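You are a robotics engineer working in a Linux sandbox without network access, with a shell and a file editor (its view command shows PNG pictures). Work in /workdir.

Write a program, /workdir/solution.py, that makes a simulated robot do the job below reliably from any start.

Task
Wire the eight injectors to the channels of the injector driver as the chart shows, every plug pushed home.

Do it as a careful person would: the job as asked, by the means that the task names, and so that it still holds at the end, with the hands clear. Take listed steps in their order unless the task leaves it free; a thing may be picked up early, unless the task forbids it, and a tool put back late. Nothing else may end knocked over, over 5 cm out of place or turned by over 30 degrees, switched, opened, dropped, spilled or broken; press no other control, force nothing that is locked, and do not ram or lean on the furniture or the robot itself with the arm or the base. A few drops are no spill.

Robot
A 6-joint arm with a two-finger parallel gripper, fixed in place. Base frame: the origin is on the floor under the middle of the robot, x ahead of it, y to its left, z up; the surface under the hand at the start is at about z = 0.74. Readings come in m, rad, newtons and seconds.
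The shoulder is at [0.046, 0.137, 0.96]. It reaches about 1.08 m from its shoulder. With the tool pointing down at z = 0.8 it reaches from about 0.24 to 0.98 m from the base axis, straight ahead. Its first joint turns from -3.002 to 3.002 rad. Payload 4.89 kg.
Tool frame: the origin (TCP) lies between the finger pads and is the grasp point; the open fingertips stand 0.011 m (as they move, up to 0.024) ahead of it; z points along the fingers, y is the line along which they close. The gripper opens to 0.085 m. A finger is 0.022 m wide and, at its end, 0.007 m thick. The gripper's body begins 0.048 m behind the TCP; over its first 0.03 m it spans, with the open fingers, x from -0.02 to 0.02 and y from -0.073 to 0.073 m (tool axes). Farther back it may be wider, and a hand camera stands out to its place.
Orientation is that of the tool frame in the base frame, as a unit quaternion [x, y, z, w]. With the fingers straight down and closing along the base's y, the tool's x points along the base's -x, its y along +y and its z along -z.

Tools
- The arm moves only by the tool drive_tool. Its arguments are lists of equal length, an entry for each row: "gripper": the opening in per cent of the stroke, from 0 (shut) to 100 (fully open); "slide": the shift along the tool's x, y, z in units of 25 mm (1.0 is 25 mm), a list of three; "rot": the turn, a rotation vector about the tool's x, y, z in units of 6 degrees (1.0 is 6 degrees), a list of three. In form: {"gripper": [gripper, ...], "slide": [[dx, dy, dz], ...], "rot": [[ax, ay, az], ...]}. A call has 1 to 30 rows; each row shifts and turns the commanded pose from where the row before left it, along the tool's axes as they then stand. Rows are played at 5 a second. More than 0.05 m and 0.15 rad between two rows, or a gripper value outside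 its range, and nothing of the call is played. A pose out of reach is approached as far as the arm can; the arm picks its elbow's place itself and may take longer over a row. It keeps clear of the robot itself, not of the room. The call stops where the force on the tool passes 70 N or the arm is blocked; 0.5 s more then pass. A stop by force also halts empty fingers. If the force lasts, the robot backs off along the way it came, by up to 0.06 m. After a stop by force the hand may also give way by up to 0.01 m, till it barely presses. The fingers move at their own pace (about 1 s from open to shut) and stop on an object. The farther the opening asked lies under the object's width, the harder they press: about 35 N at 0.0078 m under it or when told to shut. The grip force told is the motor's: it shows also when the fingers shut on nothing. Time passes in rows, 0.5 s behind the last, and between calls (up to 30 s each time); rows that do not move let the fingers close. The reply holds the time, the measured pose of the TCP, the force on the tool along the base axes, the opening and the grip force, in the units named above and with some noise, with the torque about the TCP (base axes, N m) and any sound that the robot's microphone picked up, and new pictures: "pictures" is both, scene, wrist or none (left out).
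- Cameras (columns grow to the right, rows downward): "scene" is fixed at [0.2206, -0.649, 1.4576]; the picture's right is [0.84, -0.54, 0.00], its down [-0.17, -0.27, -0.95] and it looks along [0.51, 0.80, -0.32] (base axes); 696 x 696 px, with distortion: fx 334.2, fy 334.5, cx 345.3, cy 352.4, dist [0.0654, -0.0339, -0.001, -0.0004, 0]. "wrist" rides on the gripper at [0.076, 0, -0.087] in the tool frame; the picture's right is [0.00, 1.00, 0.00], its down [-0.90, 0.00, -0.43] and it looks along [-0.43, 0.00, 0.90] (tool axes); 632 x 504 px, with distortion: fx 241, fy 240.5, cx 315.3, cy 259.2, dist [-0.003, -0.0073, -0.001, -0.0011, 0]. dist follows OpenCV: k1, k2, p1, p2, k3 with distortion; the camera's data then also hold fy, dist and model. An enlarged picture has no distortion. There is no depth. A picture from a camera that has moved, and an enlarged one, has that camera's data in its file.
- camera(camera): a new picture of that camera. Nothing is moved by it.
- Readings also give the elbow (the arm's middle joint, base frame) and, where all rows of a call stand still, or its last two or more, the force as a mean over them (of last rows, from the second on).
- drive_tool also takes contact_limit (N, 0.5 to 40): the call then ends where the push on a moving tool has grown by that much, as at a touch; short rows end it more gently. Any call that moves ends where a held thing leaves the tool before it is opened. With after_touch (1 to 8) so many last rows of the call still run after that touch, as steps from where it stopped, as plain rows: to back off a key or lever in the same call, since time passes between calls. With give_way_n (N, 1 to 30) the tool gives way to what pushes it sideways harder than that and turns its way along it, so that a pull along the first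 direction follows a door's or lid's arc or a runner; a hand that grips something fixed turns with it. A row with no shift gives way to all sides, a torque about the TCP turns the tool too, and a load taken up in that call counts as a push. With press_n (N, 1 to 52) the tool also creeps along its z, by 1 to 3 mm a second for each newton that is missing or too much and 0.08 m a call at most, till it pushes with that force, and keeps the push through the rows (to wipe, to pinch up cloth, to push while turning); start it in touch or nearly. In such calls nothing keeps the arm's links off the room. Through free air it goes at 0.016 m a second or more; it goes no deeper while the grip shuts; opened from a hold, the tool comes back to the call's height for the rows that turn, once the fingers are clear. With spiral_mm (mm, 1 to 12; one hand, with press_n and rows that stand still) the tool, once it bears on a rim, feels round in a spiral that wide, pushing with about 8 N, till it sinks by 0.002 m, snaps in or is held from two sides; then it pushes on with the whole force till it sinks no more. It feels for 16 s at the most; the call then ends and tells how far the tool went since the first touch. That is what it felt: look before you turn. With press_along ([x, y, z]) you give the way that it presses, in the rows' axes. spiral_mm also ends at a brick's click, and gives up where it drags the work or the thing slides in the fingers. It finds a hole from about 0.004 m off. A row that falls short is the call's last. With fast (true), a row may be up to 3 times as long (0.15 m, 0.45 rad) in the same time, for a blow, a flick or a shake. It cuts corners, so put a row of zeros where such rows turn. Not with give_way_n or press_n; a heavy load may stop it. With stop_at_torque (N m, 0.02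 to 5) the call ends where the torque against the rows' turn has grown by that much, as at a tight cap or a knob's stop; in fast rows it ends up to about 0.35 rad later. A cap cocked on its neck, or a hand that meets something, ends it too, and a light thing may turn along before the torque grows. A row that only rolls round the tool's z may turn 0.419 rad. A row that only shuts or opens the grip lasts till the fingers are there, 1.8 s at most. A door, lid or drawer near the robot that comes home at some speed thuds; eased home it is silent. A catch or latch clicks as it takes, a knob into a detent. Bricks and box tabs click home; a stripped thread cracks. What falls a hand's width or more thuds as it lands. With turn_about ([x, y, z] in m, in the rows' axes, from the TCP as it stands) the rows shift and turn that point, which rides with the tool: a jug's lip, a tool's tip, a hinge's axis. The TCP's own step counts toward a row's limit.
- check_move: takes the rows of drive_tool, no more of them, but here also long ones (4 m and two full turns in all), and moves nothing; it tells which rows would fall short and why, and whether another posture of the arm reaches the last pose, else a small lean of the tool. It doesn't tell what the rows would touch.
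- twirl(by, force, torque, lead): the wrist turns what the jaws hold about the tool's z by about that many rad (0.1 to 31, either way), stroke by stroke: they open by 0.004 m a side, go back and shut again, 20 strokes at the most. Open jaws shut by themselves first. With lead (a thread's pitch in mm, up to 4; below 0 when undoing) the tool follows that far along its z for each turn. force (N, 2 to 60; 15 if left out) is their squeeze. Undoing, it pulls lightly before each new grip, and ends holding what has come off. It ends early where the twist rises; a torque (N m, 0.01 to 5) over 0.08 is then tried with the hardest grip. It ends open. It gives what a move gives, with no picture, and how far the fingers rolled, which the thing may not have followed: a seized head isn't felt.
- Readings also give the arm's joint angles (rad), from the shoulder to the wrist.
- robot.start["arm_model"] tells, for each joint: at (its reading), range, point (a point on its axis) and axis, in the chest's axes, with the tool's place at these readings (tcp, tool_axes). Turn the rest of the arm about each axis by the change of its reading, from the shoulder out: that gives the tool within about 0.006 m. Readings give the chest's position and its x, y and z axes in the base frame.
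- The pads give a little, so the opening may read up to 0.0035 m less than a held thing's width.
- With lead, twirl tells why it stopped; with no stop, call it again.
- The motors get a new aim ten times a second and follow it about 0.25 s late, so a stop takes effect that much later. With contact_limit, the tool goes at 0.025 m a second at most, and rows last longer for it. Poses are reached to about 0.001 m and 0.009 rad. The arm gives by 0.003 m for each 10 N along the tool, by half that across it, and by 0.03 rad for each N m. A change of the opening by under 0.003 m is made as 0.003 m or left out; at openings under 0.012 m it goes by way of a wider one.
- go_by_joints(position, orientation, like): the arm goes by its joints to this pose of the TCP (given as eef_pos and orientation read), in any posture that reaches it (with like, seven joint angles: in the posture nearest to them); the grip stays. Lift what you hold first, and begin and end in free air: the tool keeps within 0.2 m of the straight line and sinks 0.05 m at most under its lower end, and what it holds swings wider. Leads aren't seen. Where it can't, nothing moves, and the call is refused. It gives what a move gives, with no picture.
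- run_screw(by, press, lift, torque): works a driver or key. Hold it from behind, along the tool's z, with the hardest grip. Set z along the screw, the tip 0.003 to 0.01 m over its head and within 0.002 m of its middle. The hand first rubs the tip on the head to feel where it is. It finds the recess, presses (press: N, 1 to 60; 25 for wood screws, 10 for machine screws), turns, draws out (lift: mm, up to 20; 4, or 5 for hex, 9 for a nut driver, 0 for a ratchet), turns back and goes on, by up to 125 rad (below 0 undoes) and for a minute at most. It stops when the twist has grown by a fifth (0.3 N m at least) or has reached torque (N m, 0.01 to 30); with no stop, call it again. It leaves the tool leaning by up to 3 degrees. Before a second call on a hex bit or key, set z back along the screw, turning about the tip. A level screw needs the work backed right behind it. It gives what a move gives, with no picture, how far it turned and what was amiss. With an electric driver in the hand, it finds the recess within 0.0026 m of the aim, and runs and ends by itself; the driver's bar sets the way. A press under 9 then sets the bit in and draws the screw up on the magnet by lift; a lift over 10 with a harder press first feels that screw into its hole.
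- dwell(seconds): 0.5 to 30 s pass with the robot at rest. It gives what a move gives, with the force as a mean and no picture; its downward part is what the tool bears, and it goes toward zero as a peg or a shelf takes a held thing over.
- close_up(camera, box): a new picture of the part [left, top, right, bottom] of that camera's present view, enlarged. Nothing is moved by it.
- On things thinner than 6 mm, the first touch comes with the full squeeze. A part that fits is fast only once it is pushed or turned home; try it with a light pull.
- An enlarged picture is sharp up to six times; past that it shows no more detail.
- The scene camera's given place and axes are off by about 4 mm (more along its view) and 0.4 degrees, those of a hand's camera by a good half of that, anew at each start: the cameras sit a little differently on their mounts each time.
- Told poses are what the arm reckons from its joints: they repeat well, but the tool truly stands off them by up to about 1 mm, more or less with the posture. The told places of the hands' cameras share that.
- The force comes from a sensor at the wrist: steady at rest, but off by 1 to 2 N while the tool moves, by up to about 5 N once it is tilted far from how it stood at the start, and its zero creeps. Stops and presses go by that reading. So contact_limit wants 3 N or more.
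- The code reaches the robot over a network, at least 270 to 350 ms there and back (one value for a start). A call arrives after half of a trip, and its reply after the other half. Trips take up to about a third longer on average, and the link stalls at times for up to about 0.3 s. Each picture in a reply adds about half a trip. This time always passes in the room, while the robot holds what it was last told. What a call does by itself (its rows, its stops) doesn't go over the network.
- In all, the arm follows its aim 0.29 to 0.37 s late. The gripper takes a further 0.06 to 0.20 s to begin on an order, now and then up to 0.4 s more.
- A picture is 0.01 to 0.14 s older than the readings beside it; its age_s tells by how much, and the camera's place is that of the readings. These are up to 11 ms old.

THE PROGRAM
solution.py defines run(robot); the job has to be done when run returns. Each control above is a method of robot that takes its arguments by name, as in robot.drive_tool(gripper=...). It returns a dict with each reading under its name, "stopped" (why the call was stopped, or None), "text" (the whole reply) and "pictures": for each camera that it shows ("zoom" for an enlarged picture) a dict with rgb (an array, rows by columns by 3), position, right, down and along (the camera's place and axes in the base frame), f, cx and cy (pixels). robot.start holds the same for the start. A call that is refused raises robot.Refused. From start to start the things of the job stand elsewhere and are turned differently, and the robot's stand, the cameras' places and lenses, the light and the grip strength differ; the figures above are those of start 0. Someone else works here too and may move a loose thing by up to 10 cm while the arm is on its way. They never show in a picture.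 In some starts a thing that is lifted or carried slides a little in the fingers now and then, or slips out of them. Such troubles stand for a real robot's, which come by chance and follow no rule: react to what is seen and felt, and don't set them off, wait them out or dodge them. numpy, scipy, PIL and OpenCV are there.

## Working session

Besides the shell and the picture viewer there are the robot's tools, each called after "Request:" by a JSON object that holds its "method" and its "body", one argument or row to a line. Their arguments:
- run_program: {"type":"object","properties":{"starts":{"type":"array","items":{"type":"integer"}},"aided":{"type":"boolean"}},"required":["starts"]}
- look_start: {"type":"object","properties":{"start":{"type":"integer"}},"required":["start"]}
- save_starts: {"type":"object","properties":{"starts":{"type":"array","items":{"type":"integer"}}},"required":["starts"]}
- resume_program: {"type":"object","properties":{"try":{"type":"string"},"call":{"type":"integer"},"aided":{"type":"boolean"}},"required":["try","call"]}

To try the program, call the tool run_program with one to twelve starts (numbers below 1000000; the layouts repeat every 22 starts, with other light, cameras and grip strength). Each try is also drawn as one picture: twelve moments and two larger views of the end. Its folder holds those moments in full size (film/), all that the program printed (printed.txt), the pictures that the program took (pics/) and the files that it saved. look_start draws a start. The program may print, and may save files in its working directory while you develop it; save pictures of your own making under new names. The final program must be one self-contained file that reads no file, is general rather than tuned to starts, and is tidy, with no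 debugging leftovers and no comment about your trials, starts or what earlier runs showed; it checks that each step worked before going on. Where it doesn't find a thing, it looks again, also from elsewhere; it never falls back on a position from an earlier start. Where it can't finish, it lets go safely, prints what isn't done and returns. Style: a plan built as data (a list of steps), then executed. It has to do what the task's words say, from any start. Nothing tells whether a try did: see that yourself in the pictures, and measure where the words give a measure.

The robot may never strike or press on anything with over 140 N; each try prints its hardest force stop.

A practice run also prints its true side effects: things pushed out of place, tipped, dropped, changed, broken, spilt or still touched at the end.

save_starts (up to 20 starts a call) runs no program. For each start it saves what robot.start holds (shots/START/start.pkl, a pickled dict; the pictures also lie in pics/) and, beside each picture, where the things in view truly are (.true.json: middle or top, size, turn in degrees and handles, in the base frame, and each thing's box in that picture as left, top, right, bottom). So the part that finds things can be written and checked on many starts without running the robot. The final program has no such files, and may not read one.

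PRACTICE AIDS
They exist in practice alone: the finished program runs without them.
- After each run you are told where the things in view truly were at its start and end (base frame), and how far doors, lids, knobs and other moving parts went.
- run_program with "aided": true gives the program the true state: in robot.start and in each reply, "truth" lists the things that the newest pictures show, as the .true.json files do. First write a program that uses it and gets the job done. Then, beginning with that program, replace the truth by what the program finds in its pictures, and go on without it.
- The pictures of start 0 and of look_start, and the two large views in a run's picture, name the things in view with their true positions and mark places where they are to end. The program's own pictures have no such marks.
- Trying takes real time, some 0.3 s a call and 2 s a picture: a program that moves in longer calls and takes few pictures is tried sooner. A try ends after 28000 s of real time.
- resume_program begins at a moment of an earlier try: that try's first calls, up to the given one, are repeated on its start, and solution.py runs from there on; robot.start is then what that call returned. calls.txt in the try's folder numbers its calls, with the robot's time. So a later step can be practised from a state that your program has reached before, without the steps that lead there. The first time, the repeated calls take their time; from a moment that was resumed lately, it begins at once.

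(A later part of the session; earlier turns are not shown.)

```bash
cd /workdir && ls && wc -l src/*
```

```text
__pycache__
dev
pics
runs
shots
solution.py
src
src_v16
src_v17
src_v18
src_v19
src_v21
src_v25
src_v30
src_v39
start0
trace.txt
   13 src/00_head.py
  196 src/10_geometry.py
  212 src/20_arm.py
  142 src/30_rig.py
  249 src/40_plugs.py
  232 src/50_bench.py
  334 src/60_skills.py
  203 src/70_job.py
 1581 total
```

View /workdir/pics/a.png

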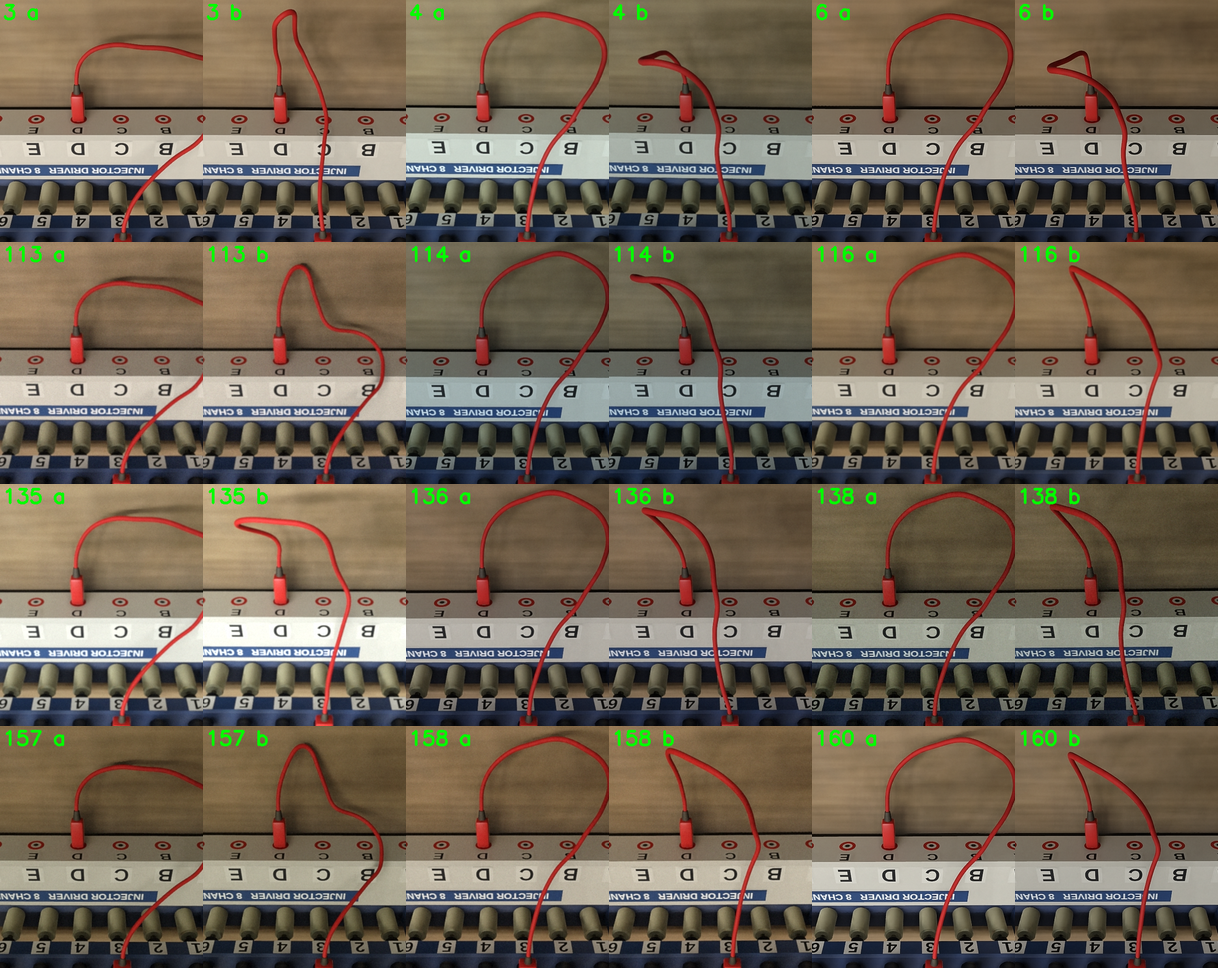

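```bash
cd /workdir && cat src/00_head.py src/10_geometry.py src/20_arm.py
```

```text
"""Wires eight injectors to the channels of their driver as the chart shows."""

from collections import Counter
from dataclasses import dataclass, replace
from functools import cached_property

import cv2
import numpy as np
from scipy import ndimage, optimize, sparse
from scipy.sparse.csgraph import dijkstra
from scipy.spatial.transform import Rotation


# --------------------------------------------------------------------------- geometry

UP = np.array([0.0, 0.0, 1.0])
MM = 0.001


def unit(vector):
    return vector / np.linalg.norm(vector, axis=-1, keepdims=True)


def wrap(angle):
    return (angle + np.pi) % (2 * np.pi) - np.pi


def level(heading):
    """The level unit vector with this heading."""
    return np.array([np.cos(heading), np.sin(heading), 0.0])


def attitude(heading, pitch=0.0, roll=0.0):
    """Axes (columns: ahead, left, up) of a thing whose nose is raised by pitch; takes arrays too."""
    angles = np.stack(np.broadcast_arrays(heading, -np.asarray(pitch), roll), -1)
    return Rotation.from_euler("ZYX", angles).as_matrix()


def grid(*axes):
    """All combinations of the values, one a row."""
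    return np.stack(np.meshgrid(*axes, indexing="ij"), -1).reshape(-1, len(axes))


def span(half, step):
    count = int(round(half / step))
    return np.arange(-count, count + 1) * step


def along_line(corners, step):
    """Points along a polyline and the line's direction at each."""
    corners = np.asarray(corners, float)
    points, directions = [], []
    for a, b in zip(corners, corners[1:]):
        count = max(1, int(round(np.linalg.norm(b - a) / step)))
        points.append(a + (np.arange(count)[:, None] + 0.5) / count * (b - a))
        directions.append(np.tile(unit(b - a), (count, 1)))
    return np.vstack(points), np.vstack(directions)


def arc(centre, first, second, angles):
    """Points of the circle with these two radius vectors, and its direction at each."""
    cos, sin = np.cos(angles)[:, None], np.sin(angles)[:, None]
    return centre + cos * first + sin * second, unit(cos * second - sin * first)


def stacked(parts):
    """Joins a list of (points, directions, ...) tuples, column by column."""
    return tuple(np.vstack(column) for column in zip(*parts))


class Frame:
    """An origin and axes (columns) in the base frame."""

    def __init__(self, origin, axes):
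        self.origin, self.axes = np.asarray(origin, float), np.asarray(axes, float)

    def to_base(self, points):
        return self.origin + np.asarray(points, float) @ self.axes.T

    def from_base(self, points):
        return (np.asarray(points, float) - self.origin) @ self.axes

    @property
    def ahead(self):
        return self.axes[:, 0]

    @property
    def heading(self):
        return float(np.arctan2(self.axes[1, 0], self.axes[0, 0]))

    @property
    def pitch(self):
        return float(np.arcsin(self.axes[2, 0]))


# --------------------------------------------------------------------------- pictures

class View:
    """A picture with its camera, corrected by offset: a shift and a turn in the camera's axes."""

    def __init__(self, picture, offset=np.zeros(6)):
        self.rgb = picture.get("rgb")
        told = np.array([picture["right"], picture["down"], picture["along"]], float).T
        self.eye = np.asarray(picture["position"], float) + told @ offset[:3]
        self.axes = told @ Rotation.from_rotvec(offset[3:]).as_matrix()
        self.focal = np.array([picture["f"], picture.get("fy", picture["f"])], float)
        self.centre = np.array([picture["cx"], picture["cy"]], float)
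        self.dist = picture.get("dist")

    def project(self, points):
        local = (np.asarray(points) - self.eye) @ self.axes
        xy = local[..., :2] / np.maximum(local[..., 2:], 1e-3)
        if self.dist is not None:
            k1, k2, p1, p2, k3 = self.dist
            x, y = xy[..., 0], xy[..., 1]
            r2 = np.minimum(x * x + y * y, 3.5)
            gain = 1 + r2 * (k1 + r2 * (k2 + r2 * k3))
            xy = np.stack([x * gain + 2 * p1 * x * y + p2 * (r2 + 2 * x * x),
                           y * gain + p1 * (r2 + 2 * y * y) + 2 * p2 * x * y], -1)
        return xy * self.focal + self.centre

    def inside(self, pixels, margin=1):
        size = np.array(self.rgb.shape[1::-1])
        return np.all((pixels >= margin) & (pixels <= size - 1 - margin), -1)

    def scale(self, point):
        """Pixels to the metre at that point."""
        return self.focal[0] / ((point - self.eye) @ self.axes[:, 2])

    def normals(self, points, directions):
        """Pixels of the points of an edge, and the edge's normals in the picture."""
        pixels = self.project(points)
        tangent = unit(self.project(points + 1e-4 * directions) - pixels + 1e-12)
        return pixels, np.stack([-tangent[..., 1], tangent[..., 0]], -1)

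    @cached_property
    def smooth(self):
        return cv2.GaussianBlur(self.rgb.astype(np.float32), (0, 0), 0.8) + 12.0

    @cached_property
    def tone(self):
        """Logarithmic colours, in which light and colour cast are mere offsets."""
        return np.log(self.smooth)

    @cached_property
    def slopes(self):
        return [cv2.GaussianBlur(np.gradient(self.tone, axis=axis), (0, 0), 1.5) for axis in (1, 0)]

    def contrast(self, pixels, normals):
        """How clear an edge with these normals is at each of the pixels (0 to 1)."""
        change = sum(sample(slope, pixels) * normals[:, k, None] for k, slope in enumerate(self.slopes))
        return 1 - 0.04 / (np.linalg.norm(change, axis=-1) + 0.04)

    def flat(self, frame, rows, columns, image=None):
        """The picture as it lies in the frame's xy plane, and where that plane is in view."""
        pixels = self.project(frame.to_base(grid(rows, columns, [0.0])))
        pixels = pixels.reshape(len(rows), len(columns), 2)
        return sample(self.tone if image is None else image, pixels), self.inside(pixels)


def sample(image, pixels):
    """The image's values at an array of (column, row) places."""
    places = np.clip(pixels, -1e4, 1e4).astype(np.float32).reshape(-1, 2)
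    width = 1024
    padded = np.resize(places, (len(places) // width + 1, width, 2))
    values = cv2.remap(image, padded, None, cv2.INTER_LINEAR, borderMode=cv2.BORDER_REPLICATE)
    return values.reshape(-1, *image.shape[2:])[:len(places)].reshape(pixels.shape[:-1] + image.shape[2:])


def fit_edges(view, model, start, sigma, reaches, floor=0.02):
    """Moves a model onto the picture's edges.

    model(values) gives points on its edges, their directions and, for each, the way the tone
    changes across it (zeros for any way). sigma tells how far each value may stray from start, and
    reaches how many pixels each round searches. Returns the values and the share of edges found.
    """
    start, sigma = np.asarray(start, float), np.asarray(sigma, float)
    values, found = start.copy(), 0.0
    for reach in reaches:
        points, directions, change = model(values)
        pixels, normals = view.normals(points, directions)
        steps = span(reach + 1, 0.5)
        profile = sample(view.smooth, pixels[:, None] + steps[:, None] * normals[:, None])
        slope = (profile[:, 2:] - profile[:, :-2]) / profile.mean(1, keepdims=True)
        strength = np.where(change.any(1)[:, None], np.einsum("nsc,nc->ns", slope, change),
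                            np.linalg.norm(slope, axis=2))
        steps = steps[1:-1]
        peak = (strength[:, 1:-1] >= strength[:, :-2]) & (strength[:, 1:-1] > strength[:, 2:])
        merit = peak * np.sqrt(np.maximum(strength[:, 1:-1], 0)) * np.exp(-(steps[1:-1] / reach) ** 2)
        best = 1 + merit.argmax(1)
        before, top, after = (strength[np.arange(len(best)), best + k] for k in (-1, 0, 1))
        offset = steps[best] + 0.25 * (before - after) / np.minimum(before - 2 * top + after, -1e-9)
        valid = (merit.max(1) > 0) & (top > floor) & view.inside(pixels, 2)
        offset = np.where(valid, offset, 0.0)
        trust = valid * np.minimum(top / (4 * floor), 1.0)
        jacobian = np.stack([
            np.sum((view.project(model(values + 1e-3 * sigma * axis)[0]) - pixels) * normals, 1) * 1e3
            for axis in np.eye(len(values))], 1)
        step = np.zeros(len(values))
        for tolerance in (1.0, 0.5, 0.3, 0.3):
            miss = (offset - jacobian @ step) / max(tolerance * reach, 0.7)
            weight = trust / (1 + miss ** 2) ** 2 * 2 / reach ** 2
            step = np.linalg.solve(jacobian.T @ (jacobian * weight[:, None]) + np.eye(len(values)),
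                                   jacobian.T @ (weight * offset) - (values - start) / sigma)
        values = values + step * sigma
        found = float(np.mean(valid & (np.abs(offset - jacobian @ step) < 1.5)))
    return values, found


# --------------------------------------------------------------------------- the arm
# A pose of the hand is a Frame at the TCP: ahead is the way the camera faces, up is up the fingers.

TOOL_AXES = np.diag([-1.0, 1.0, -1.0])
STROKE = 0.0853
GIVE = 0.00032
ROW_SHIFT, ROW_TURN = 0.048, 0.14
UPPER_ARM, FOREARM, WRIST_SIDE, WRIST_AHEAD, HAND_LENGTH = 0.425, 0.392, 0.134, 0.100, 0.242
BASE_RANGE = (-1.89, 2.1)


class Setback(Exception):
    """A step did not work as planned."""


def hand_pose(place, heading, pitch=0.0, roll=0.0):
    """Fingers down, rolled about the heading, then leaning forward by pitch."""
    return Frame(place, Rotation.from_euler("ZXY", [heading, roll, -pitch]).as_matrix())


def shifted(pose, shift):
    return Frame(pose.origin + shift, pose.axes)


class Arm:
    """Drives the hand to poses in the base frame and takes pictures with its camera."""

    def __init__(self, robot):
        self.robot = robot
        self.reading = robot.start
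        model = robot.start["arm_model"]
        self.shoulder = np.array(model["point"][0]) + robot.start["chest position"]
        self.wrist_range = model["range"][-1][1]
        self.aim = self.pose
        self.opening = STROKE
        self.hitch = None
        self.sounds = []
        self.lens = {k: v for k, v in robot.start["pictures"]["wrist"].items() if k != "rgb"}
        self.picture_size = np.array(robot.start["pictures"]["wrist"]["rgb"].shape[1::-1])
        start = Frame(self.pose.origin, np.array(model["tool_axes"]).T @ TOOL_AXES)
        camera = View(self.lens)
        self.mount = Frame(start.from_base(camera.eye), start.axes.T @ camera.axes)
        self.camera_offset = np.zeros(6)

    @property
    def pose(self):
        axes = Rotation.from_quat(self.reading["orientation"]).as_matrix()
        return Frame(self.reading["eef_pos"], axes @ TOOL_AXES)

    @property
    def force(self):
        return np.array(self.reading.get("mean force", self.reading["force"]))

    @property
    def width(self):
        return self.reading["width"]

    def bearing(self, pose):
        """The direction in which the pose lies from the shoulder."""
        return np.arctan2(*(pose.origin - self.shoulder)[1::-1])

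    def posture(self, pose):
        """For this pose: the first and the last joint's angle, and where the forearm ends."""
        wrist = pose.to_base([0, 0, HAND_LENGTH]) - self.shoulder
        base = np.arctan2(wrist[1], wrist[0]) - np.arcsin(min(1.0, WRIST_SIDE / np.hypot(*wrist[:2])))
        side = level(base + np.pi / 2)
        ahead = unit(np.cross(side, pose.axes[:, 2]))
        twist = np.arctan2(ahead @ pose.axes[:, 1], ahead @ pose.axes[:, 0])
        return base, twist, wrist - WRIST_AHEAD * ahead - WRIST_SIDE * side

    def reaches(self, pose, spare=0.008):
        """Whether the arm gets there with reach to spare, its elbow and wrist clear of the robot's body."""
        base, _, forearm_end = self.posture(pose)
        reach = np.linalg.norm(forearm_end)
        rightmost = BASE_RANGE[0] + 3.5 * max(0.0, forearm_end[2] - 0.46)
        if not (0.17 < reach < UPPER_ARM + FOREARM - spare and rightmost + spare < base < BASE_RANGE[1]):
            return False
        bend = np.arccos((UPPER_ARM ** 2 + reach ** 2 - FOREARM ** 2) / (2 * UPPER_ARM * reach))
        lean_back = bend - np.arctan2(forearm_end @ level(base), forearm_end[2])
        return lean_back < 0.55 and UPPER_ARM * np.sin(lean_back) * abs(np.sin(base)) < 0.08

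    def turns_to(self, pose):
        """Whether the last joint stays well within its range in this pose."""
        return abs(self.posture(pose)[1]) < self.wrist_range - 0.12

    def nearest_reached(self, pose, most_lean=0):
        """The pose, leaning out by up to so many degrees and drawn towards the middle of the arm's
        range as far as need be."""
        out = level(np.clip(self.bearing(pose), -1.2, 1.6))
        inward = self.shoulder + 0.55 * out + 0.05 * UP - pose.origin
        leans = Rotation.from_rotvec(np.outer(np.arange(0, most_lean + 1, 10), np.cross(out, UP)), degrees=True)
        poses = (Frame(pose.origin + part * inward, lean @ pose.axes)
                 for part in np.linspace(0, 1, 41) for lean in leans.as_matrix())
        return next((near for near in poses if self.reaches(near, 0.015)), pose)

    def path(self, start, end, pace):
        """Poses from start to end, a row apart, turning the way round that the wrist allows."""
        first, last = (Rotation.from_matrix(pose.axes).as_euler("ZXY") for pose in (start, end))
        (base0, twist0, _), (base1, twist1, _) = self.posture(start), self.posture(end)
        expected = (base1 - base0) - (twist1 - twist0)
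        turn = last - first
        turn[0] = expected + wrap(turn[0] - expected)
        shift = end.origin - start.origin
        turned = np.hypot(abs(turn[0]) + abs(turn[1] * np.sin(first[2])), np.linalg.norm(turn[1:]))
        count = max(1, int(np.ceil(max(np.linalg.norm(shift) / pace, turned / ROW_TURN))))
        return [Frame(start.origin + part * shift, Rotation.from_euler("ZXY", first + part * turn).as_matrix())
                for part in np.arange(1, count + 1) / count]

    def route(self, start, end, pace, detours=2):
        """The path from start to end, bent inwards where it would leave the arm's range."""
        poses = self.path(start, end, pace)
        beyond = [pose for pose in poses[:-1] if not self.reaches(pose, 0.004)]
        if not beyond or not detours:
            return poses
        via = self.nearest_reached(beyond[len(beyond) // 2])
        return self.route(start, via, pace, detours - 1) + self.route(via, end, pace, detours - 1)

    def move(self, *poses, opening=None, pace=ROW_SHIFT, rest=0, **options):
        """Goes through the poses in straight lines, then rests some rows. False if it did not arrive."""
        if opening is not None:
            self.opening = opening
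        steps = [self.aim]
        for pose in poses:
            steps += self.route(steps[-1], pose, pace)
        steps += [steps[-1]] * rest
        for first in range(0, len(steps) - 1, 30):
            pairs = list(zip(steps[first:first + 30], steps[first + 1:first + 31]))
            self.note(self.robot.drive_tool(
                gripper=[min(100.0, 100 * self.opening / STROKE)] * len(pairs),
                slide=[(TOOL_AXES @ a.from_base(b.origin) / 0.025).tolist() for a, b in pairs],
                rot=[(TOOL_AXES @ Rotation.from_matrix(a.axes.T @ b.axes).as_rotvec(degrees=True) / 6).tolist()
                     for a, b in pairs], **options))
            self.aim, self.hitch = pairs[-1][1], self.reading["stopped"]
            miss = np.linalg.norm(self.pose.origin - self.aim.origin)
            if poses and miss > 0.005 + 1.3 * GIVE * np.linalg.norm(self.force):
                self.hitch = self.hitch or "it fell short"
            if self.hitch:
                self.aim = self.pose
                return False
        if poses:
            self.correct_aim()
        return True

    def correct_aim(self):
        """Keeps the reckoned aim from drifting off the arm's own, which shows where nothing pushes."""
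        if np.linalg.norm(self.force) < 2.0:
            turn = Rotation.from_matrix(self.pose.axes @ self.aim.axes.T).as_rotvec()
            self.aim = Frame(self.aim.origin + 0.3 * (self.pose.origin - self.aim.origin),
                             Rotation.from_rotvec(0.3 * turn).as_matrix() @ self.aim.axes)

    def go(self, *poses, **options):
        """A move that has to arrive."""
        if not self.move(*poses, **options):
            raise Setback(f"the arm did not arrive: {self.hitch}")

    def note(self, reading):
        self.reading = reading
        self.sounds += [line for line in reading["text"].splitlines() if line.startswith("heard")]

    def heard(self, sound):
        """How often that sound has been heard so far."""
        return sum(line.count(sound) for line in self.sounds)

    def camera_at(self, pose):
        """The hand camera, without a picture, as it stands in this pose."""
        right, down, along = (pose.axes @ self.mount.axes).T
        place = pose.to_base(self.mount.origin)
        return View({**self.lens, "position": place, "right": right, "down": down, "along": along},
                    self.camera_offset)

    def look(self, points=None, margin=0.0):
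        """A picture, enlarged so that it holds the points with a margin (in metres) round them."""
        if points is None:
            return View(self.robot.camera(camera="wrist")["pictures"]["wrist"], self.camera_offset)
        camera = self.camera_at(self.pose)
        points = np.atleast_2d(points)
        pixels = camera.project(points)
        low, high = pixels.min(0), pixels.max(0)
        size = high - low + 2 * margin * abs(camera.scale(points.mean(0)))
        size = self.picture_size * np.clip(np.max(size / self.picture_size), 1 / 6, 1)
        corner = np.clip((low + high - size) / 2, 0, self.picture_size - size)
        reply = self.robot.close_up(camera="wrist", box=[int(v) for v in (*corner, *(corner + size))])
        return View(reply["pictures"]["zoom"], self.camera_offset)


def finger_outline(width):
    """The edges of the two open fingertips that the hand camera sees, in the hand's frame."""
    half, tip, thick, corner = 0.0109, -0.011, 0.0066, 0.005
    parts = []
    for side in (1, -1):
        inner, outer = side * width / 2, side * (width / 2 + thick)
        brow = corner * np.array([0.17, 0, 0.44]) + [-half, 0, tip]
        parts += [along_line([[half, inner, 0.015], [half, inner, tip + corner]], MM),
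                  arc([half - corner, inner, tip + corner], [corner, 0, 0], [0, 0, -corner], np.arange(0.1, 1.5, 0.17)),
                  along_line([[half - corner, inner, tip], [corner - half, inner, tip]], MM),
                  along_line([brow + [0, inner + side * MM, 0], brow + [0, outer - side * MM, 0]], 0.5 * MM),
                  along_line([[-half, outer, tip + corner], [-half, outer, 0.015]], MM)]
    return stacked(parts)


def camera_offset(view, hand, width):
    """How the camera truly sits on its mount, from the open fingertips, and the share of them found."""
    points, directions = finger_outline(width)
    points, directions = hand.to_base(points) - view.eye, directions @ hand.axes.T

    def model(offset):
        turn = view.axes @ Rotation.from_rotvec(offset[3:]).as_matrix() @ view.axes.T
        return view.eye + (points - view.axes @ offset[:3]) @ turn, directions @ turn, np.zeros_like(points)

    return fit_edges(view, model, np.zeros(6), [0.003] * 3 + [0.004] * 3, (30, 20, 15, 8, 4, 2, 1.5))
```

```bash
cd /workdir && cat src/50_bench.py src/70_job.py
```

```text
# --------------------------------------------------------------------------- the bench

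TRAVEL_HEIGHT, LOOP_ROOM, LANE_LENGTH, TABLE_HALF_WIDTH = 0.21, 0.185, 0.24, 0.6
CHART_OUTLOOKS = ((0.09, 0.0, 0.40, 35), (0.05, 0.1, 0.36, 30), (0.05, -0.1, 0.36, 30))
SURE = 0.42
HAND_BALLS = np.array([[x, side * y, z, radius] for side in (1, -1) for x, y, z, radius in (
    (0.006, 0.016, -0.016, 0.005), (-0.006, 0.016, -0.016, 0.005), (0, 0.016, 0.0, 0.011), (0, 0.028, 0.018, 0.014),
    (0, 0.040, 0.042, 0.016), (0, 0.048, 0.07, 0.02), (0, 0, 0.10, 0.04), (0, 0, 0.15, 0.042), (0, 0, 0.2, 0.045),
    (0, 0, 0.26, 0.065), (-0.08, 0.006, 0.097, 0.026))])


def side_of(channel):
    """The side that the channel's lead is laid out on: 1 for left and -1 for right."""
    return np.sign(SOCKET_Y[channel])


def outwards(channel, x, out):
    """A shift in the rig's frame: x towards the driver, and out towards the channel's side."""
    return np.stack([x, out * side_of(channel)], -1)


def beside(channel, x, out):
    return outwards(channel, x, out) + [0, SOCKET_Y[channel]]


class Bench:
    """What is known of the workplace, and the looking that finds it out."""

    def __init__(self, arm):
        self.arm = arm
        self.rig = self.chart = self.palette = self.wiring = None
        self.seated = {}

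    def over_rig(self, x, y, z, pitch=0.0, turn=0.0):
        """A pose of the hand in the rig's frame, angles in degrees."""
        return hand_pose(self.rig.to_base([x, y, z]), self.rig.heading + np.radians(turn), np.radians(pitch))

    def socket(self, kind, index):
        return Frame(self.rig.to_base(socket_place(kind, index)), self.rig.axes)

    def distance(self, points):
        """How far the points are from the rig, the plugs in it and the chart."""
        boxes = [(self.rig, low, high) for low, high in RIG_BOXES]
        boxes += [(self.socket(*seat), (-0.036, -0.008, -0.007), (0, 0.008, 0.007)) for seat in self.seated]
        if self.chart is not None:
            boxes.append((self.chart, (0, -CHART_SIZE[1] / 2, -0.03), (CHART_SIZE[0], CHART_SIZE[1] / 2, 0.002)))
        local = [(frame.from_base(points), low, high) for frame, low, high in boxes]
        return np.min([np.linalg.norm(p - np.clip(p, low, high), axis=-1) for p, low, high in local], 0)

    def clearance(self, pose):
        return float(np.min(self.distance(pose.to_base(HAND_BALLS[:, :3])) - HAND_BALLS[:, 3]))

    def in_sight(self, view, places):
        """Whether the camera sees each place past the fingers, the rig and the plugs in it."""
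        places = np.atleast_2d(places)[:, None]
        rays = places + np.linspace(0, 1, 100)[:, None] * (view.eye - places)
        x, y, z = np.moveaxis(np.abs(self.arm.pose.from_base(rays) - 0.035 * UP), -1, 0)
        fingers = (x < 0.013) & (y > self.arm.width / 2 - 0.002) & (y < 0.075) & (z < 0.05)
        return (self.distance(rays).min(1) > 0) & ~fingers.any(1)

    def lifted(self, pose):
        """The pose at travelling height, or higher."""
        return self.arm.nearest_reached(shifted(pose, max(0.0, TABLE_Z + TRAVEL_HEIGHT - pose.origin[2]) * UP))

    def climb(self, start):
        """Goes to start and up to travelling height, feeling for a lead that catches on the hand."""
        arm, came_from = self.arm, self.arm.aim
        side = np.sign(self.rig.from_base(start.origin)[1])
        for aside in ([0, 0, 0], [-0.02, 0.04 * side, 0], [-0.08, 0, 0]):
            low = arm.nearest_reached(shifted(start, self.rig.axes @ aside))
            if arm.move(low, self.lifted(low), contact_limit=7):
                return
            if "left the tool" in arm.hitch:
                raise Setback("the plug slipped out of the fingers")
            arm.move(shifted(arm.aim, (came_from.origin - arm.aim.origin)[2] * UP), came_from, contact_limit=12)
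        raise Setback("a lead has caught on the hand")

    def leave_loops(self):
        """If the hand is low among the wired leads, takes it out sideways from under them and up."""
        wired = [SOCKET_Y[index] for kind, index in self.seated
                 if kind == "pin" and ("flat", self.wiring[index]) in self.seated]
        if not wired:
            return
        x, y, z = self.rig.from_base(self.arm.aim.origin)
        right, left = min(wired) - LOOP_ROOM, max(wired) + LOOP_ROOM
        if -0.25 < x < 0 and right - 0.03 < y < left + 0.03 and z < TRAVEL_HEIGHT - 0.02:
            out = min(y, right) if y - right < left - y else max(y, left)
            self.climb(shifted(self.arm.aim, self.rig.axes @ [min(0.0, -0.04 - x), out - y, 0]))

    def travel(self, pose, **options):
        """Takes the empty hand to the pose, over the top of the rig and its leads."""
        arm = self.arm
        if np.linalg.norm(pose.origin - arm.aim.origin) < 0.04 and pose.ahead @ arm.aim.ahead > 0.9:
            return arm.go(pose, **options)
        self.leave_loops()
        stops = [self.lifted(end) for end in (arm.aim, pose) if end.origin[2] < TABLE_Z + TRAVEL_HEIGHT - 0.01]
        arm.go(*stops, pose, **options)

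    def view_from(self, pose, points, margin=0.0):
        self.travel(self.arm.nearest_reached(pose), opening=STROKE, rest=1)
        return self.arm.look(points, margin)

    def find_rig(self):
        """Spots the driver from above, sets the camera right and measures the rig by its rings."""
        arm = self.arm
        first = arm.bearing(arm.pose)
        arm.go(hand_pose(arm.shoulder + 0.55 * level(first) + 0.18 * UP, arm.pose.heading), opening=STROKE)
        for bearing in (np.clip(first, -0.4, 0.4), 0.5, -0.2, -0.7, 1.0):
            arm.go(hand_pose(arm.shoulder + 0.44 * level(bearing) + 0.28 * UP, bearing, 0.1), rest=1)
            view = arm.look()
            self.rig, score = spot_driver(view)
            if score > 0.33 and self.measure_rig():
                return
        raise Setback("the injector driver was not found")

    def measure_rig(self):
        arm = self.arm
        tips = [[-0.011, -0.05, -0.011], [-0.011, 0.05, -0.011], [0.011, 0, 0.012]]
        self.travel(self.over_rig(-0.13, 0, 0.08), rest=1)
        offset, found = camera_offset(arm.look(arm.pose.to_base(tips), 0.008), arm.pose, arm.width)
        if found < 0.7:
            return False
        arm.camera_offset = arm.camera_offset + offset
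        arm.go(arm.nearest_reached(self.over_rig(-0.08, 0, 0.15, 35)), rest=1)
        view = arm.look([self.socket("pin", k).origin for k in (0, 7)], 0.03)
        self.rig, found = fit_rig(view, self.rig)
        bare = self.rig.to_base(grid(np.linspace(-0.08, -0.015, 10), span(0.13, 0.01), [0]))
        self.palette = Palette(np.median(sample(view.tone, view.project(bare)), 0))
        return found > 0.9

    def spot_chart(self, outlook=CHART_OUTLOOKS[0]):
        """Notes where the chart stands now. False if it does not show."""
        chart, score = find_chart(self.view_from(self.over_rig(*outlook), None), self.rig)
        if score > 0.2:
            self.chart = chart
        return score > 0.2

    def study_chart(self):
        """Finds the chart and reads from it which injector belongs to each channel."""
        for _ in filter(self.spot_chart, CHART_OUTLOOKS):
            view = self.arm.look(self.chart.to_base(grid([LETTER_ROW, NUMBER_ROW], CHART_Y, [0])), 0.04)
            self.wiring = read_chart(view, find_chart(view, self.rig)[0])
            if self.wiring is not None:
                return
        raise Setback("the chart could not be read")

    def spot_plugs(self, view, maps, colours, centre, radius):
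        """Rough places of plug bodies that lie on the table in the view, by colour."""
        ring = 0.022 * np.array([level(angle) for angle in np.radians(np.arange(0, 360, 20))]) - 0.011 * UP
        spots = {}
        for colour in colours:
            places = blobs(view, maps[colour], centre, radius)
            on_table = sample(maps["wood"], view.project(places[:, None] + ring)).mean(1) > 0.25
            on_table &= np.abs(self.rig.from_base(places)[:, 1]) < TABLE_HALF_WIDTH - 0.015
            spots[colour] = places[on_table & self.in_sight(view, places)][:4]
        return {colour: places for colour, places in spots.items() if len(places)}

    def examine(self, colour, place):
        """The plug near that place, from an enlarged picture."""
        view = self.arm.look(place, 0.05)
        kinds = {"pin", "flat"} - {kind for (kind, _), plugged in self.seated.items() if plugged == colour}
        plug = fit_lying_plug(view, self.palette.paint(view), colour, kinds, place)
        plug.score *= self.in_sight(view, plug.middle)[0]
        return plug

    def overlook(self, x, y):
        """A picture from above of the table round that place of the rig's frame."""
        place = self.rig.to_base([x, y, 0])
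        view = self.view_from(self.over_rig(x + 0.015, y, 0.27), place, 0.17)
        return view, self.palette.paint(view), place

    def loose_plugs(self, view, maps, place, colours):
        """Yields the plugs, by kind, of each lead that shows, the lead nearest the table's front first."""
        spots = self.spot_plugs(view, maps, colours, place, 0.24)
        for colour in sorted(spots, key=lambda colour: self.rig.from_base(spots[colour][:2])[:, 0].mean()):
            plugs = {}
            for spot in spots[colour]:
                if len(plugs) < 2 and all(np.linalg.norm(spot - plug.middle) > 0.015 for plug in plugs.values()):
                    plug = self.examine(colour, spot)
                    if plug.score > SURE:
                        plugs.setdefault(plug.shape.kind, plug)
            if plugs:
                yield plugs

    def lead_ends(self, plugs):
        """For each of a lead's plugs: how far the cord runs from it uncovered, and whether it lies apart."""
        if len(plugs) < 2:
            return [(plug, 0.0, False) for plug in plugs.values()]
        extent = [plug.frame.to_base([x, 0, 0]) for plug in plugs.values() for x in (0, -0.2)]
        view = self.arm.look(extent, 0.025)
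        runs, touches = trace_lead(view, self.palette.paint(view), plugs["pin"], plugs["flat"])
        return [(plug, runs[kind], not touches) for kind, plug in plugs.items()]

    def find_plug(self, colour, kind, channel):
        """That plug, if it lies on the table on the channel's side."""
        for x, out in ((-0.09, 0.19), (0.08, 0.22), (-0.13, 0.0)):
            for plugs in self.loose_plugs(*self.overlook(*beside(channel, x, out)), [colour]):
                if kind in plugs:
                    return plugs[kind]
        return None

    def free_lane(self, colour, channel):
        """Two bare places beside the channel, as far apart as the plugs of this lead come to lie."""
        view = self.view_from(self.over_rig(*beside(channel, -0.075, 0.19), 0.27), None)
        maps = self.palette.paint(view)
        clutter = cv2.GaussianBlur(np.max([maps[other] for other in LEADS if other != colour], 0), (0, 0), 3) ** 3

        def barest(wanted, choices, patch):
            shifts, patch = (outwards(channel, *grid(*(np.arange(low, high + MM, step) for low, high in box)).T)
                             for box, step in ((choices, 0.01), (patch, 0.004)))
            around = np.insert(wanted + shifts[:, None] + patch, 2, 0.005, axis=2)
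            cost = sample(clutter, view.project(self.rig.to_base(around))).mean(1)
            return wanted + shifts[np.argmin(cost + 0.05 * np.linalg.norm(shifts, axis=1))]

        inner = barest(beside(channel, -0.09, 0.08), ((-0.05, 0.01), (0, 0.08)), ((-0.032, 0.06), (-0.04, 0.04)))
        outer = outwards(channel, -0.1, min(abs(inner[1]) + LANE_LENGTH, TABLE_HALF_WIDTH - 0.11))
        return inner, barest(outer, ((-0.05, 0.04), (-0.03, 0.05)), ((-0.036, 0.036), (-0.11, 0.02)))

    def empty_seats(self):
        """Looks over the sockets that were plugged; gives those whose plug shows from nowhere."""
        missing = dict(self.seated)
        top = grid(np.linspace(-0.027, -0.006, 8), span(0.004, 0.002), [PIN.height / 2])
        for x, y in ((0.0, 0.09), (0.0, -0.09), (0.07, 0.0), (-0.04, 0.0), (0.05, 0.16), (0.05, -0.16)):
            if not missing:
                break
            view = self.view_from(self.over_rig(x, y, 0.28, -10), None)
            maps = self.palette.paint(view)
            missing = {seat: colour for seat, colour in missing.items()
                       if sample(maps[colour], view.project(self.socket(*seat).to_base(top))).mean() < 0.4}
        return list(missing)


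# --------------------------------------------------------------------------- the job

ATTEMPTS, ROUNDS = 6, 2


class Job:
    """The steps of the wiring. Each can be repeated, and leaves alone what is done already."""

    def __init__(self, robot):
        self.arm = Arm(robot)
        self.bench = Bench(self.arm)
        self.hand = Hand(self.bench)
        self.troubles = (Setback, robot.Refused)
        self.tries = Counter()

    def lead_options(self, channel, side):
        """Yields the loose plugs on that side of the rig, each with how well its lead would come away
        by it, and whether the lead can be drawn over the table."""
        bench, first = self.bench, side == side_of(channel)
        loose = [colour for colour in LEADS if colour not in bench.seated.values()]
        for x, y in ((-0.06, 0.22), (0.14, 0.31), (-0.1, 0.38)):
            for plugs in bench.loose_plugs(*bench.overlook(x, side * y), loose):
                if not any(side * bench.rig.from_base(plug.middle)[1] > -0.03 for plug in plugs.values()):
                    continue
                for plug, run, apart in bench.lead_ends(plugs):
                    ahead, aside, _ = bench.rig.from_base(plug.middle)
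                    merit = min(run, 0.4) + 0.1 * (plug.shape is PIN and run > 0.4) - 0.07 * self.tries[plug.name]
                    if self.hand.first_grasp(plug):
                        yield merit, plug, first and apart and (ahead < -0.02 or abs(aside) > 0.22)
                first = False
                if len(plugs) == 2:
                    loose.remove(plug.colour)

    def choose_plug(self, channel):
        """The first pin plug of an uncovered lead, else the plug by which a lead comes away best."""
        begun = self.bench.seated.get(("flat", self.bench.wiring[channel]))
        if begun:
            return self.bench.find_plug(begun, "pin", channel), True
        for side in side_of(channel) * np.array([1, -1]):
            options = []
            for option in self.lead_options(channel, side):
                options.append(option)
                if option[0] > 0.45:
                    break
            if options:
                return max(options, key=lambda option: option[0])[1:]
        return None, False

    def fetch(self, plug, drawable, channel):
        """Brings the plug's lead out from among the others to the channel's side, and keeps hold of it."""
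        hand = self.hand
        hand.resting_place, outer = self.bench.free_lane(plug.colour, channel)
        hand.pick(plug)
        if plug.shape is not PIN:
            hand.hoist_and_lay(hand.resting_place + outwards(channel, -0.02, 0.02), outer)
        elif drawable:
            hand.draw_in()
        else:
            hand.hoist_and_lay(outer, hand.resting_place)

    def plug_channel(self, channel):
        """Takes a loose lead and pushes its pin plug into the channel."""
        hand = self.hand
        if hand.stuck:
            hand.push_stuck_plug()
        if ("pin", channel) in self.bench.seated:
            return
        plug, drawable = self.choose_plug(channel)
        for _ in range(3):
            if plug is None:
                break
            self.tries[plug.name] += 1
            self.fetch(plug, drawable, channel)
            if hand.holds(PIN):
                self.tries[plug.name] -= 1
                hand.bring_to_channel(channel)
                return hand.push_home(channel)
            hand.lay_down()
            plug, drawable = self.bench.find_plug(plug.colour, "pin", channel), True
        raise Setback("no free pin plug was found")

    def find_flat(self, channel):
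        """The flat plug of the channel's lead, if it lies where the hand can get at it."""
        plug = self.bench.find_plug(self.bench.seated["pin", channel], "flat", channel)
        if plug is None or not self.hand.first_grasp(plug):
            return None
        ahead, aside, _ = self.bench.rig.from_base(plug.middle)
        inside = side_of(channel) * (aside - SOCKET_Y[channel]) < -0.02
        return None if inside and ahead > -0.17 and len(self.bench.seated) > 1 else plug

    def lay_out_again(self, channel, roll):
        """Unplugs the channel's lead and lays it out afresh, if asked rolled by a quarter turn."""
        hand = self.hand
        hand.resting_place, outer = self.bench.free_lane(self.bench.seated["pin", channel], channel)
        hand.unplug(channel)
        hand.hoist_and_lay(outer, hand.resting_place, crosswise=roll)
        if roll:
            hand.lay_down()
        else:
            hand.bring_to_channel(channel)
            hand.push_home(channel)

    def plug_injector(self, channel):
        """Pushes the flat plug of the channel's lead into the injector that the chart gives. One that
        keeps standing on its edge is held so by the twist of its cord: then the whole lead is rolled."""
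        hand, injector = self.hand, self.bench.wiring[channel]
        for _ in range(4):
            self.plug_channel(channel)
            if ("flat", injector) in self.bench.seated:
                return
            self.tries["flat", channel] += 1
            roll = self.tries["flat", channel] % 4 == 0
            plug = None if roll else self.find_flat(channel)
            if plug is None:
                self.lay_out_again(channel, roll)
                continue
            hand.resting_place, _ = self.bench.free_lane(plug.colour, channel)
            hand.pick(plug)
            if hand.holds(FLAT):
                hand.bring_to_injector(channel, injector)
                return hand.push_home(injector)
            hand.draw_in()
            hand.lay_down()
        raise Setback("the flat plug does not come to lie flat within reach")

    def inspect(self):
        """Looks that every plug is still in its socket."""
        self.hand.pops_known = self.arm.heard("pop")
        empty = self.bench.empty_seats()
        for seat in empty:
            del self.bench.seated[seat]
        if empty:
            raise Setback("a plug has come out again")

    def listen(self):
        """Inspects the plugs if one was heard to come out unasked."""
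        if self.arm.heard("pop") > self.hand.pops_known:
            self.inspect()

    def succeeds(self, goal, action, *arguments):
        """Tries a step till it has worked, coming free after each setback."""
        for _ in range(ATTEMPTS):
            try:
                self.listen()
                action(*arguments)
                self.listen()
                return True
            except self.troubles as setback:
                print(f"Setback while trying to {goal}: {setback}")
                self.hand.come_free()
        print(f"Could not {goal}.")
        return False

    def execute(self, plan):
        return all(self.succeeds(*step) for step in plan)

    def withdraw(self):
        """Takes the empty hand up and away from everything."""
        self.bench.travel(self.bench.lifted(shifted(self.arm.aim, 0.05 * UP)))

    def open_pairs(self):
        """The chart's connections that are not made yet."""
        seated = self.bench.seated
        return [f"{CHANNELS[channel]}-{injector + 1}" for channel, injector in enumerate(self.bench.wiring)
                if ("pin", channel) not in seated or ("flat", injector) not in seated]

    def report(self):
        if self.bench.wiring is None:
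            print("Not done: no injector is wired.")
        elif self.open_pairs():
            print("Not done: " + ", ".join(self.open_pairs()))
        else:
            print("All eight injectors are wired as the chart shows.")


def wiring_order(wiring):
    """The channels from the middle outwards, so that no loop hangs in the way; long crossings late."""
    rows, order = [[3, 2, 1, 0], [4, 5, 6, 7]], []
    while any(rows):
        order.append(min(filter(None, rows), key=lambda row: abs(wiring[row[0]] - row[0])).pop(0))
    return order


def survey_plan(job):
    return [("find the injector driver", job.bench.find_rig), ("read the chart", job.bench.study_chart)]


def wiring_plan(job):
    wiring, plan = job.bench.wiring, []
    for channel in wiring_order(wiring):
        plan += [(f"plug a lead into channel {CHANNELS[channel]}", job.plug_channel, channel),
                 (f"plug that lead into injector {wiring[channel] + 1}", job.plug_injector, channel)]
    return plan + [("see that all plugs are in", job.inspect)]


def run(robot):
    job = Job(robot)
    if job.execute(survey_plan(job)):
        for _ in range(ROUNDS):
            if job.open_pairs():
                job.execute(wiring_plan(job))
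    job.execute([("take the hand clear", job.withdraw)])
    job.report()
```

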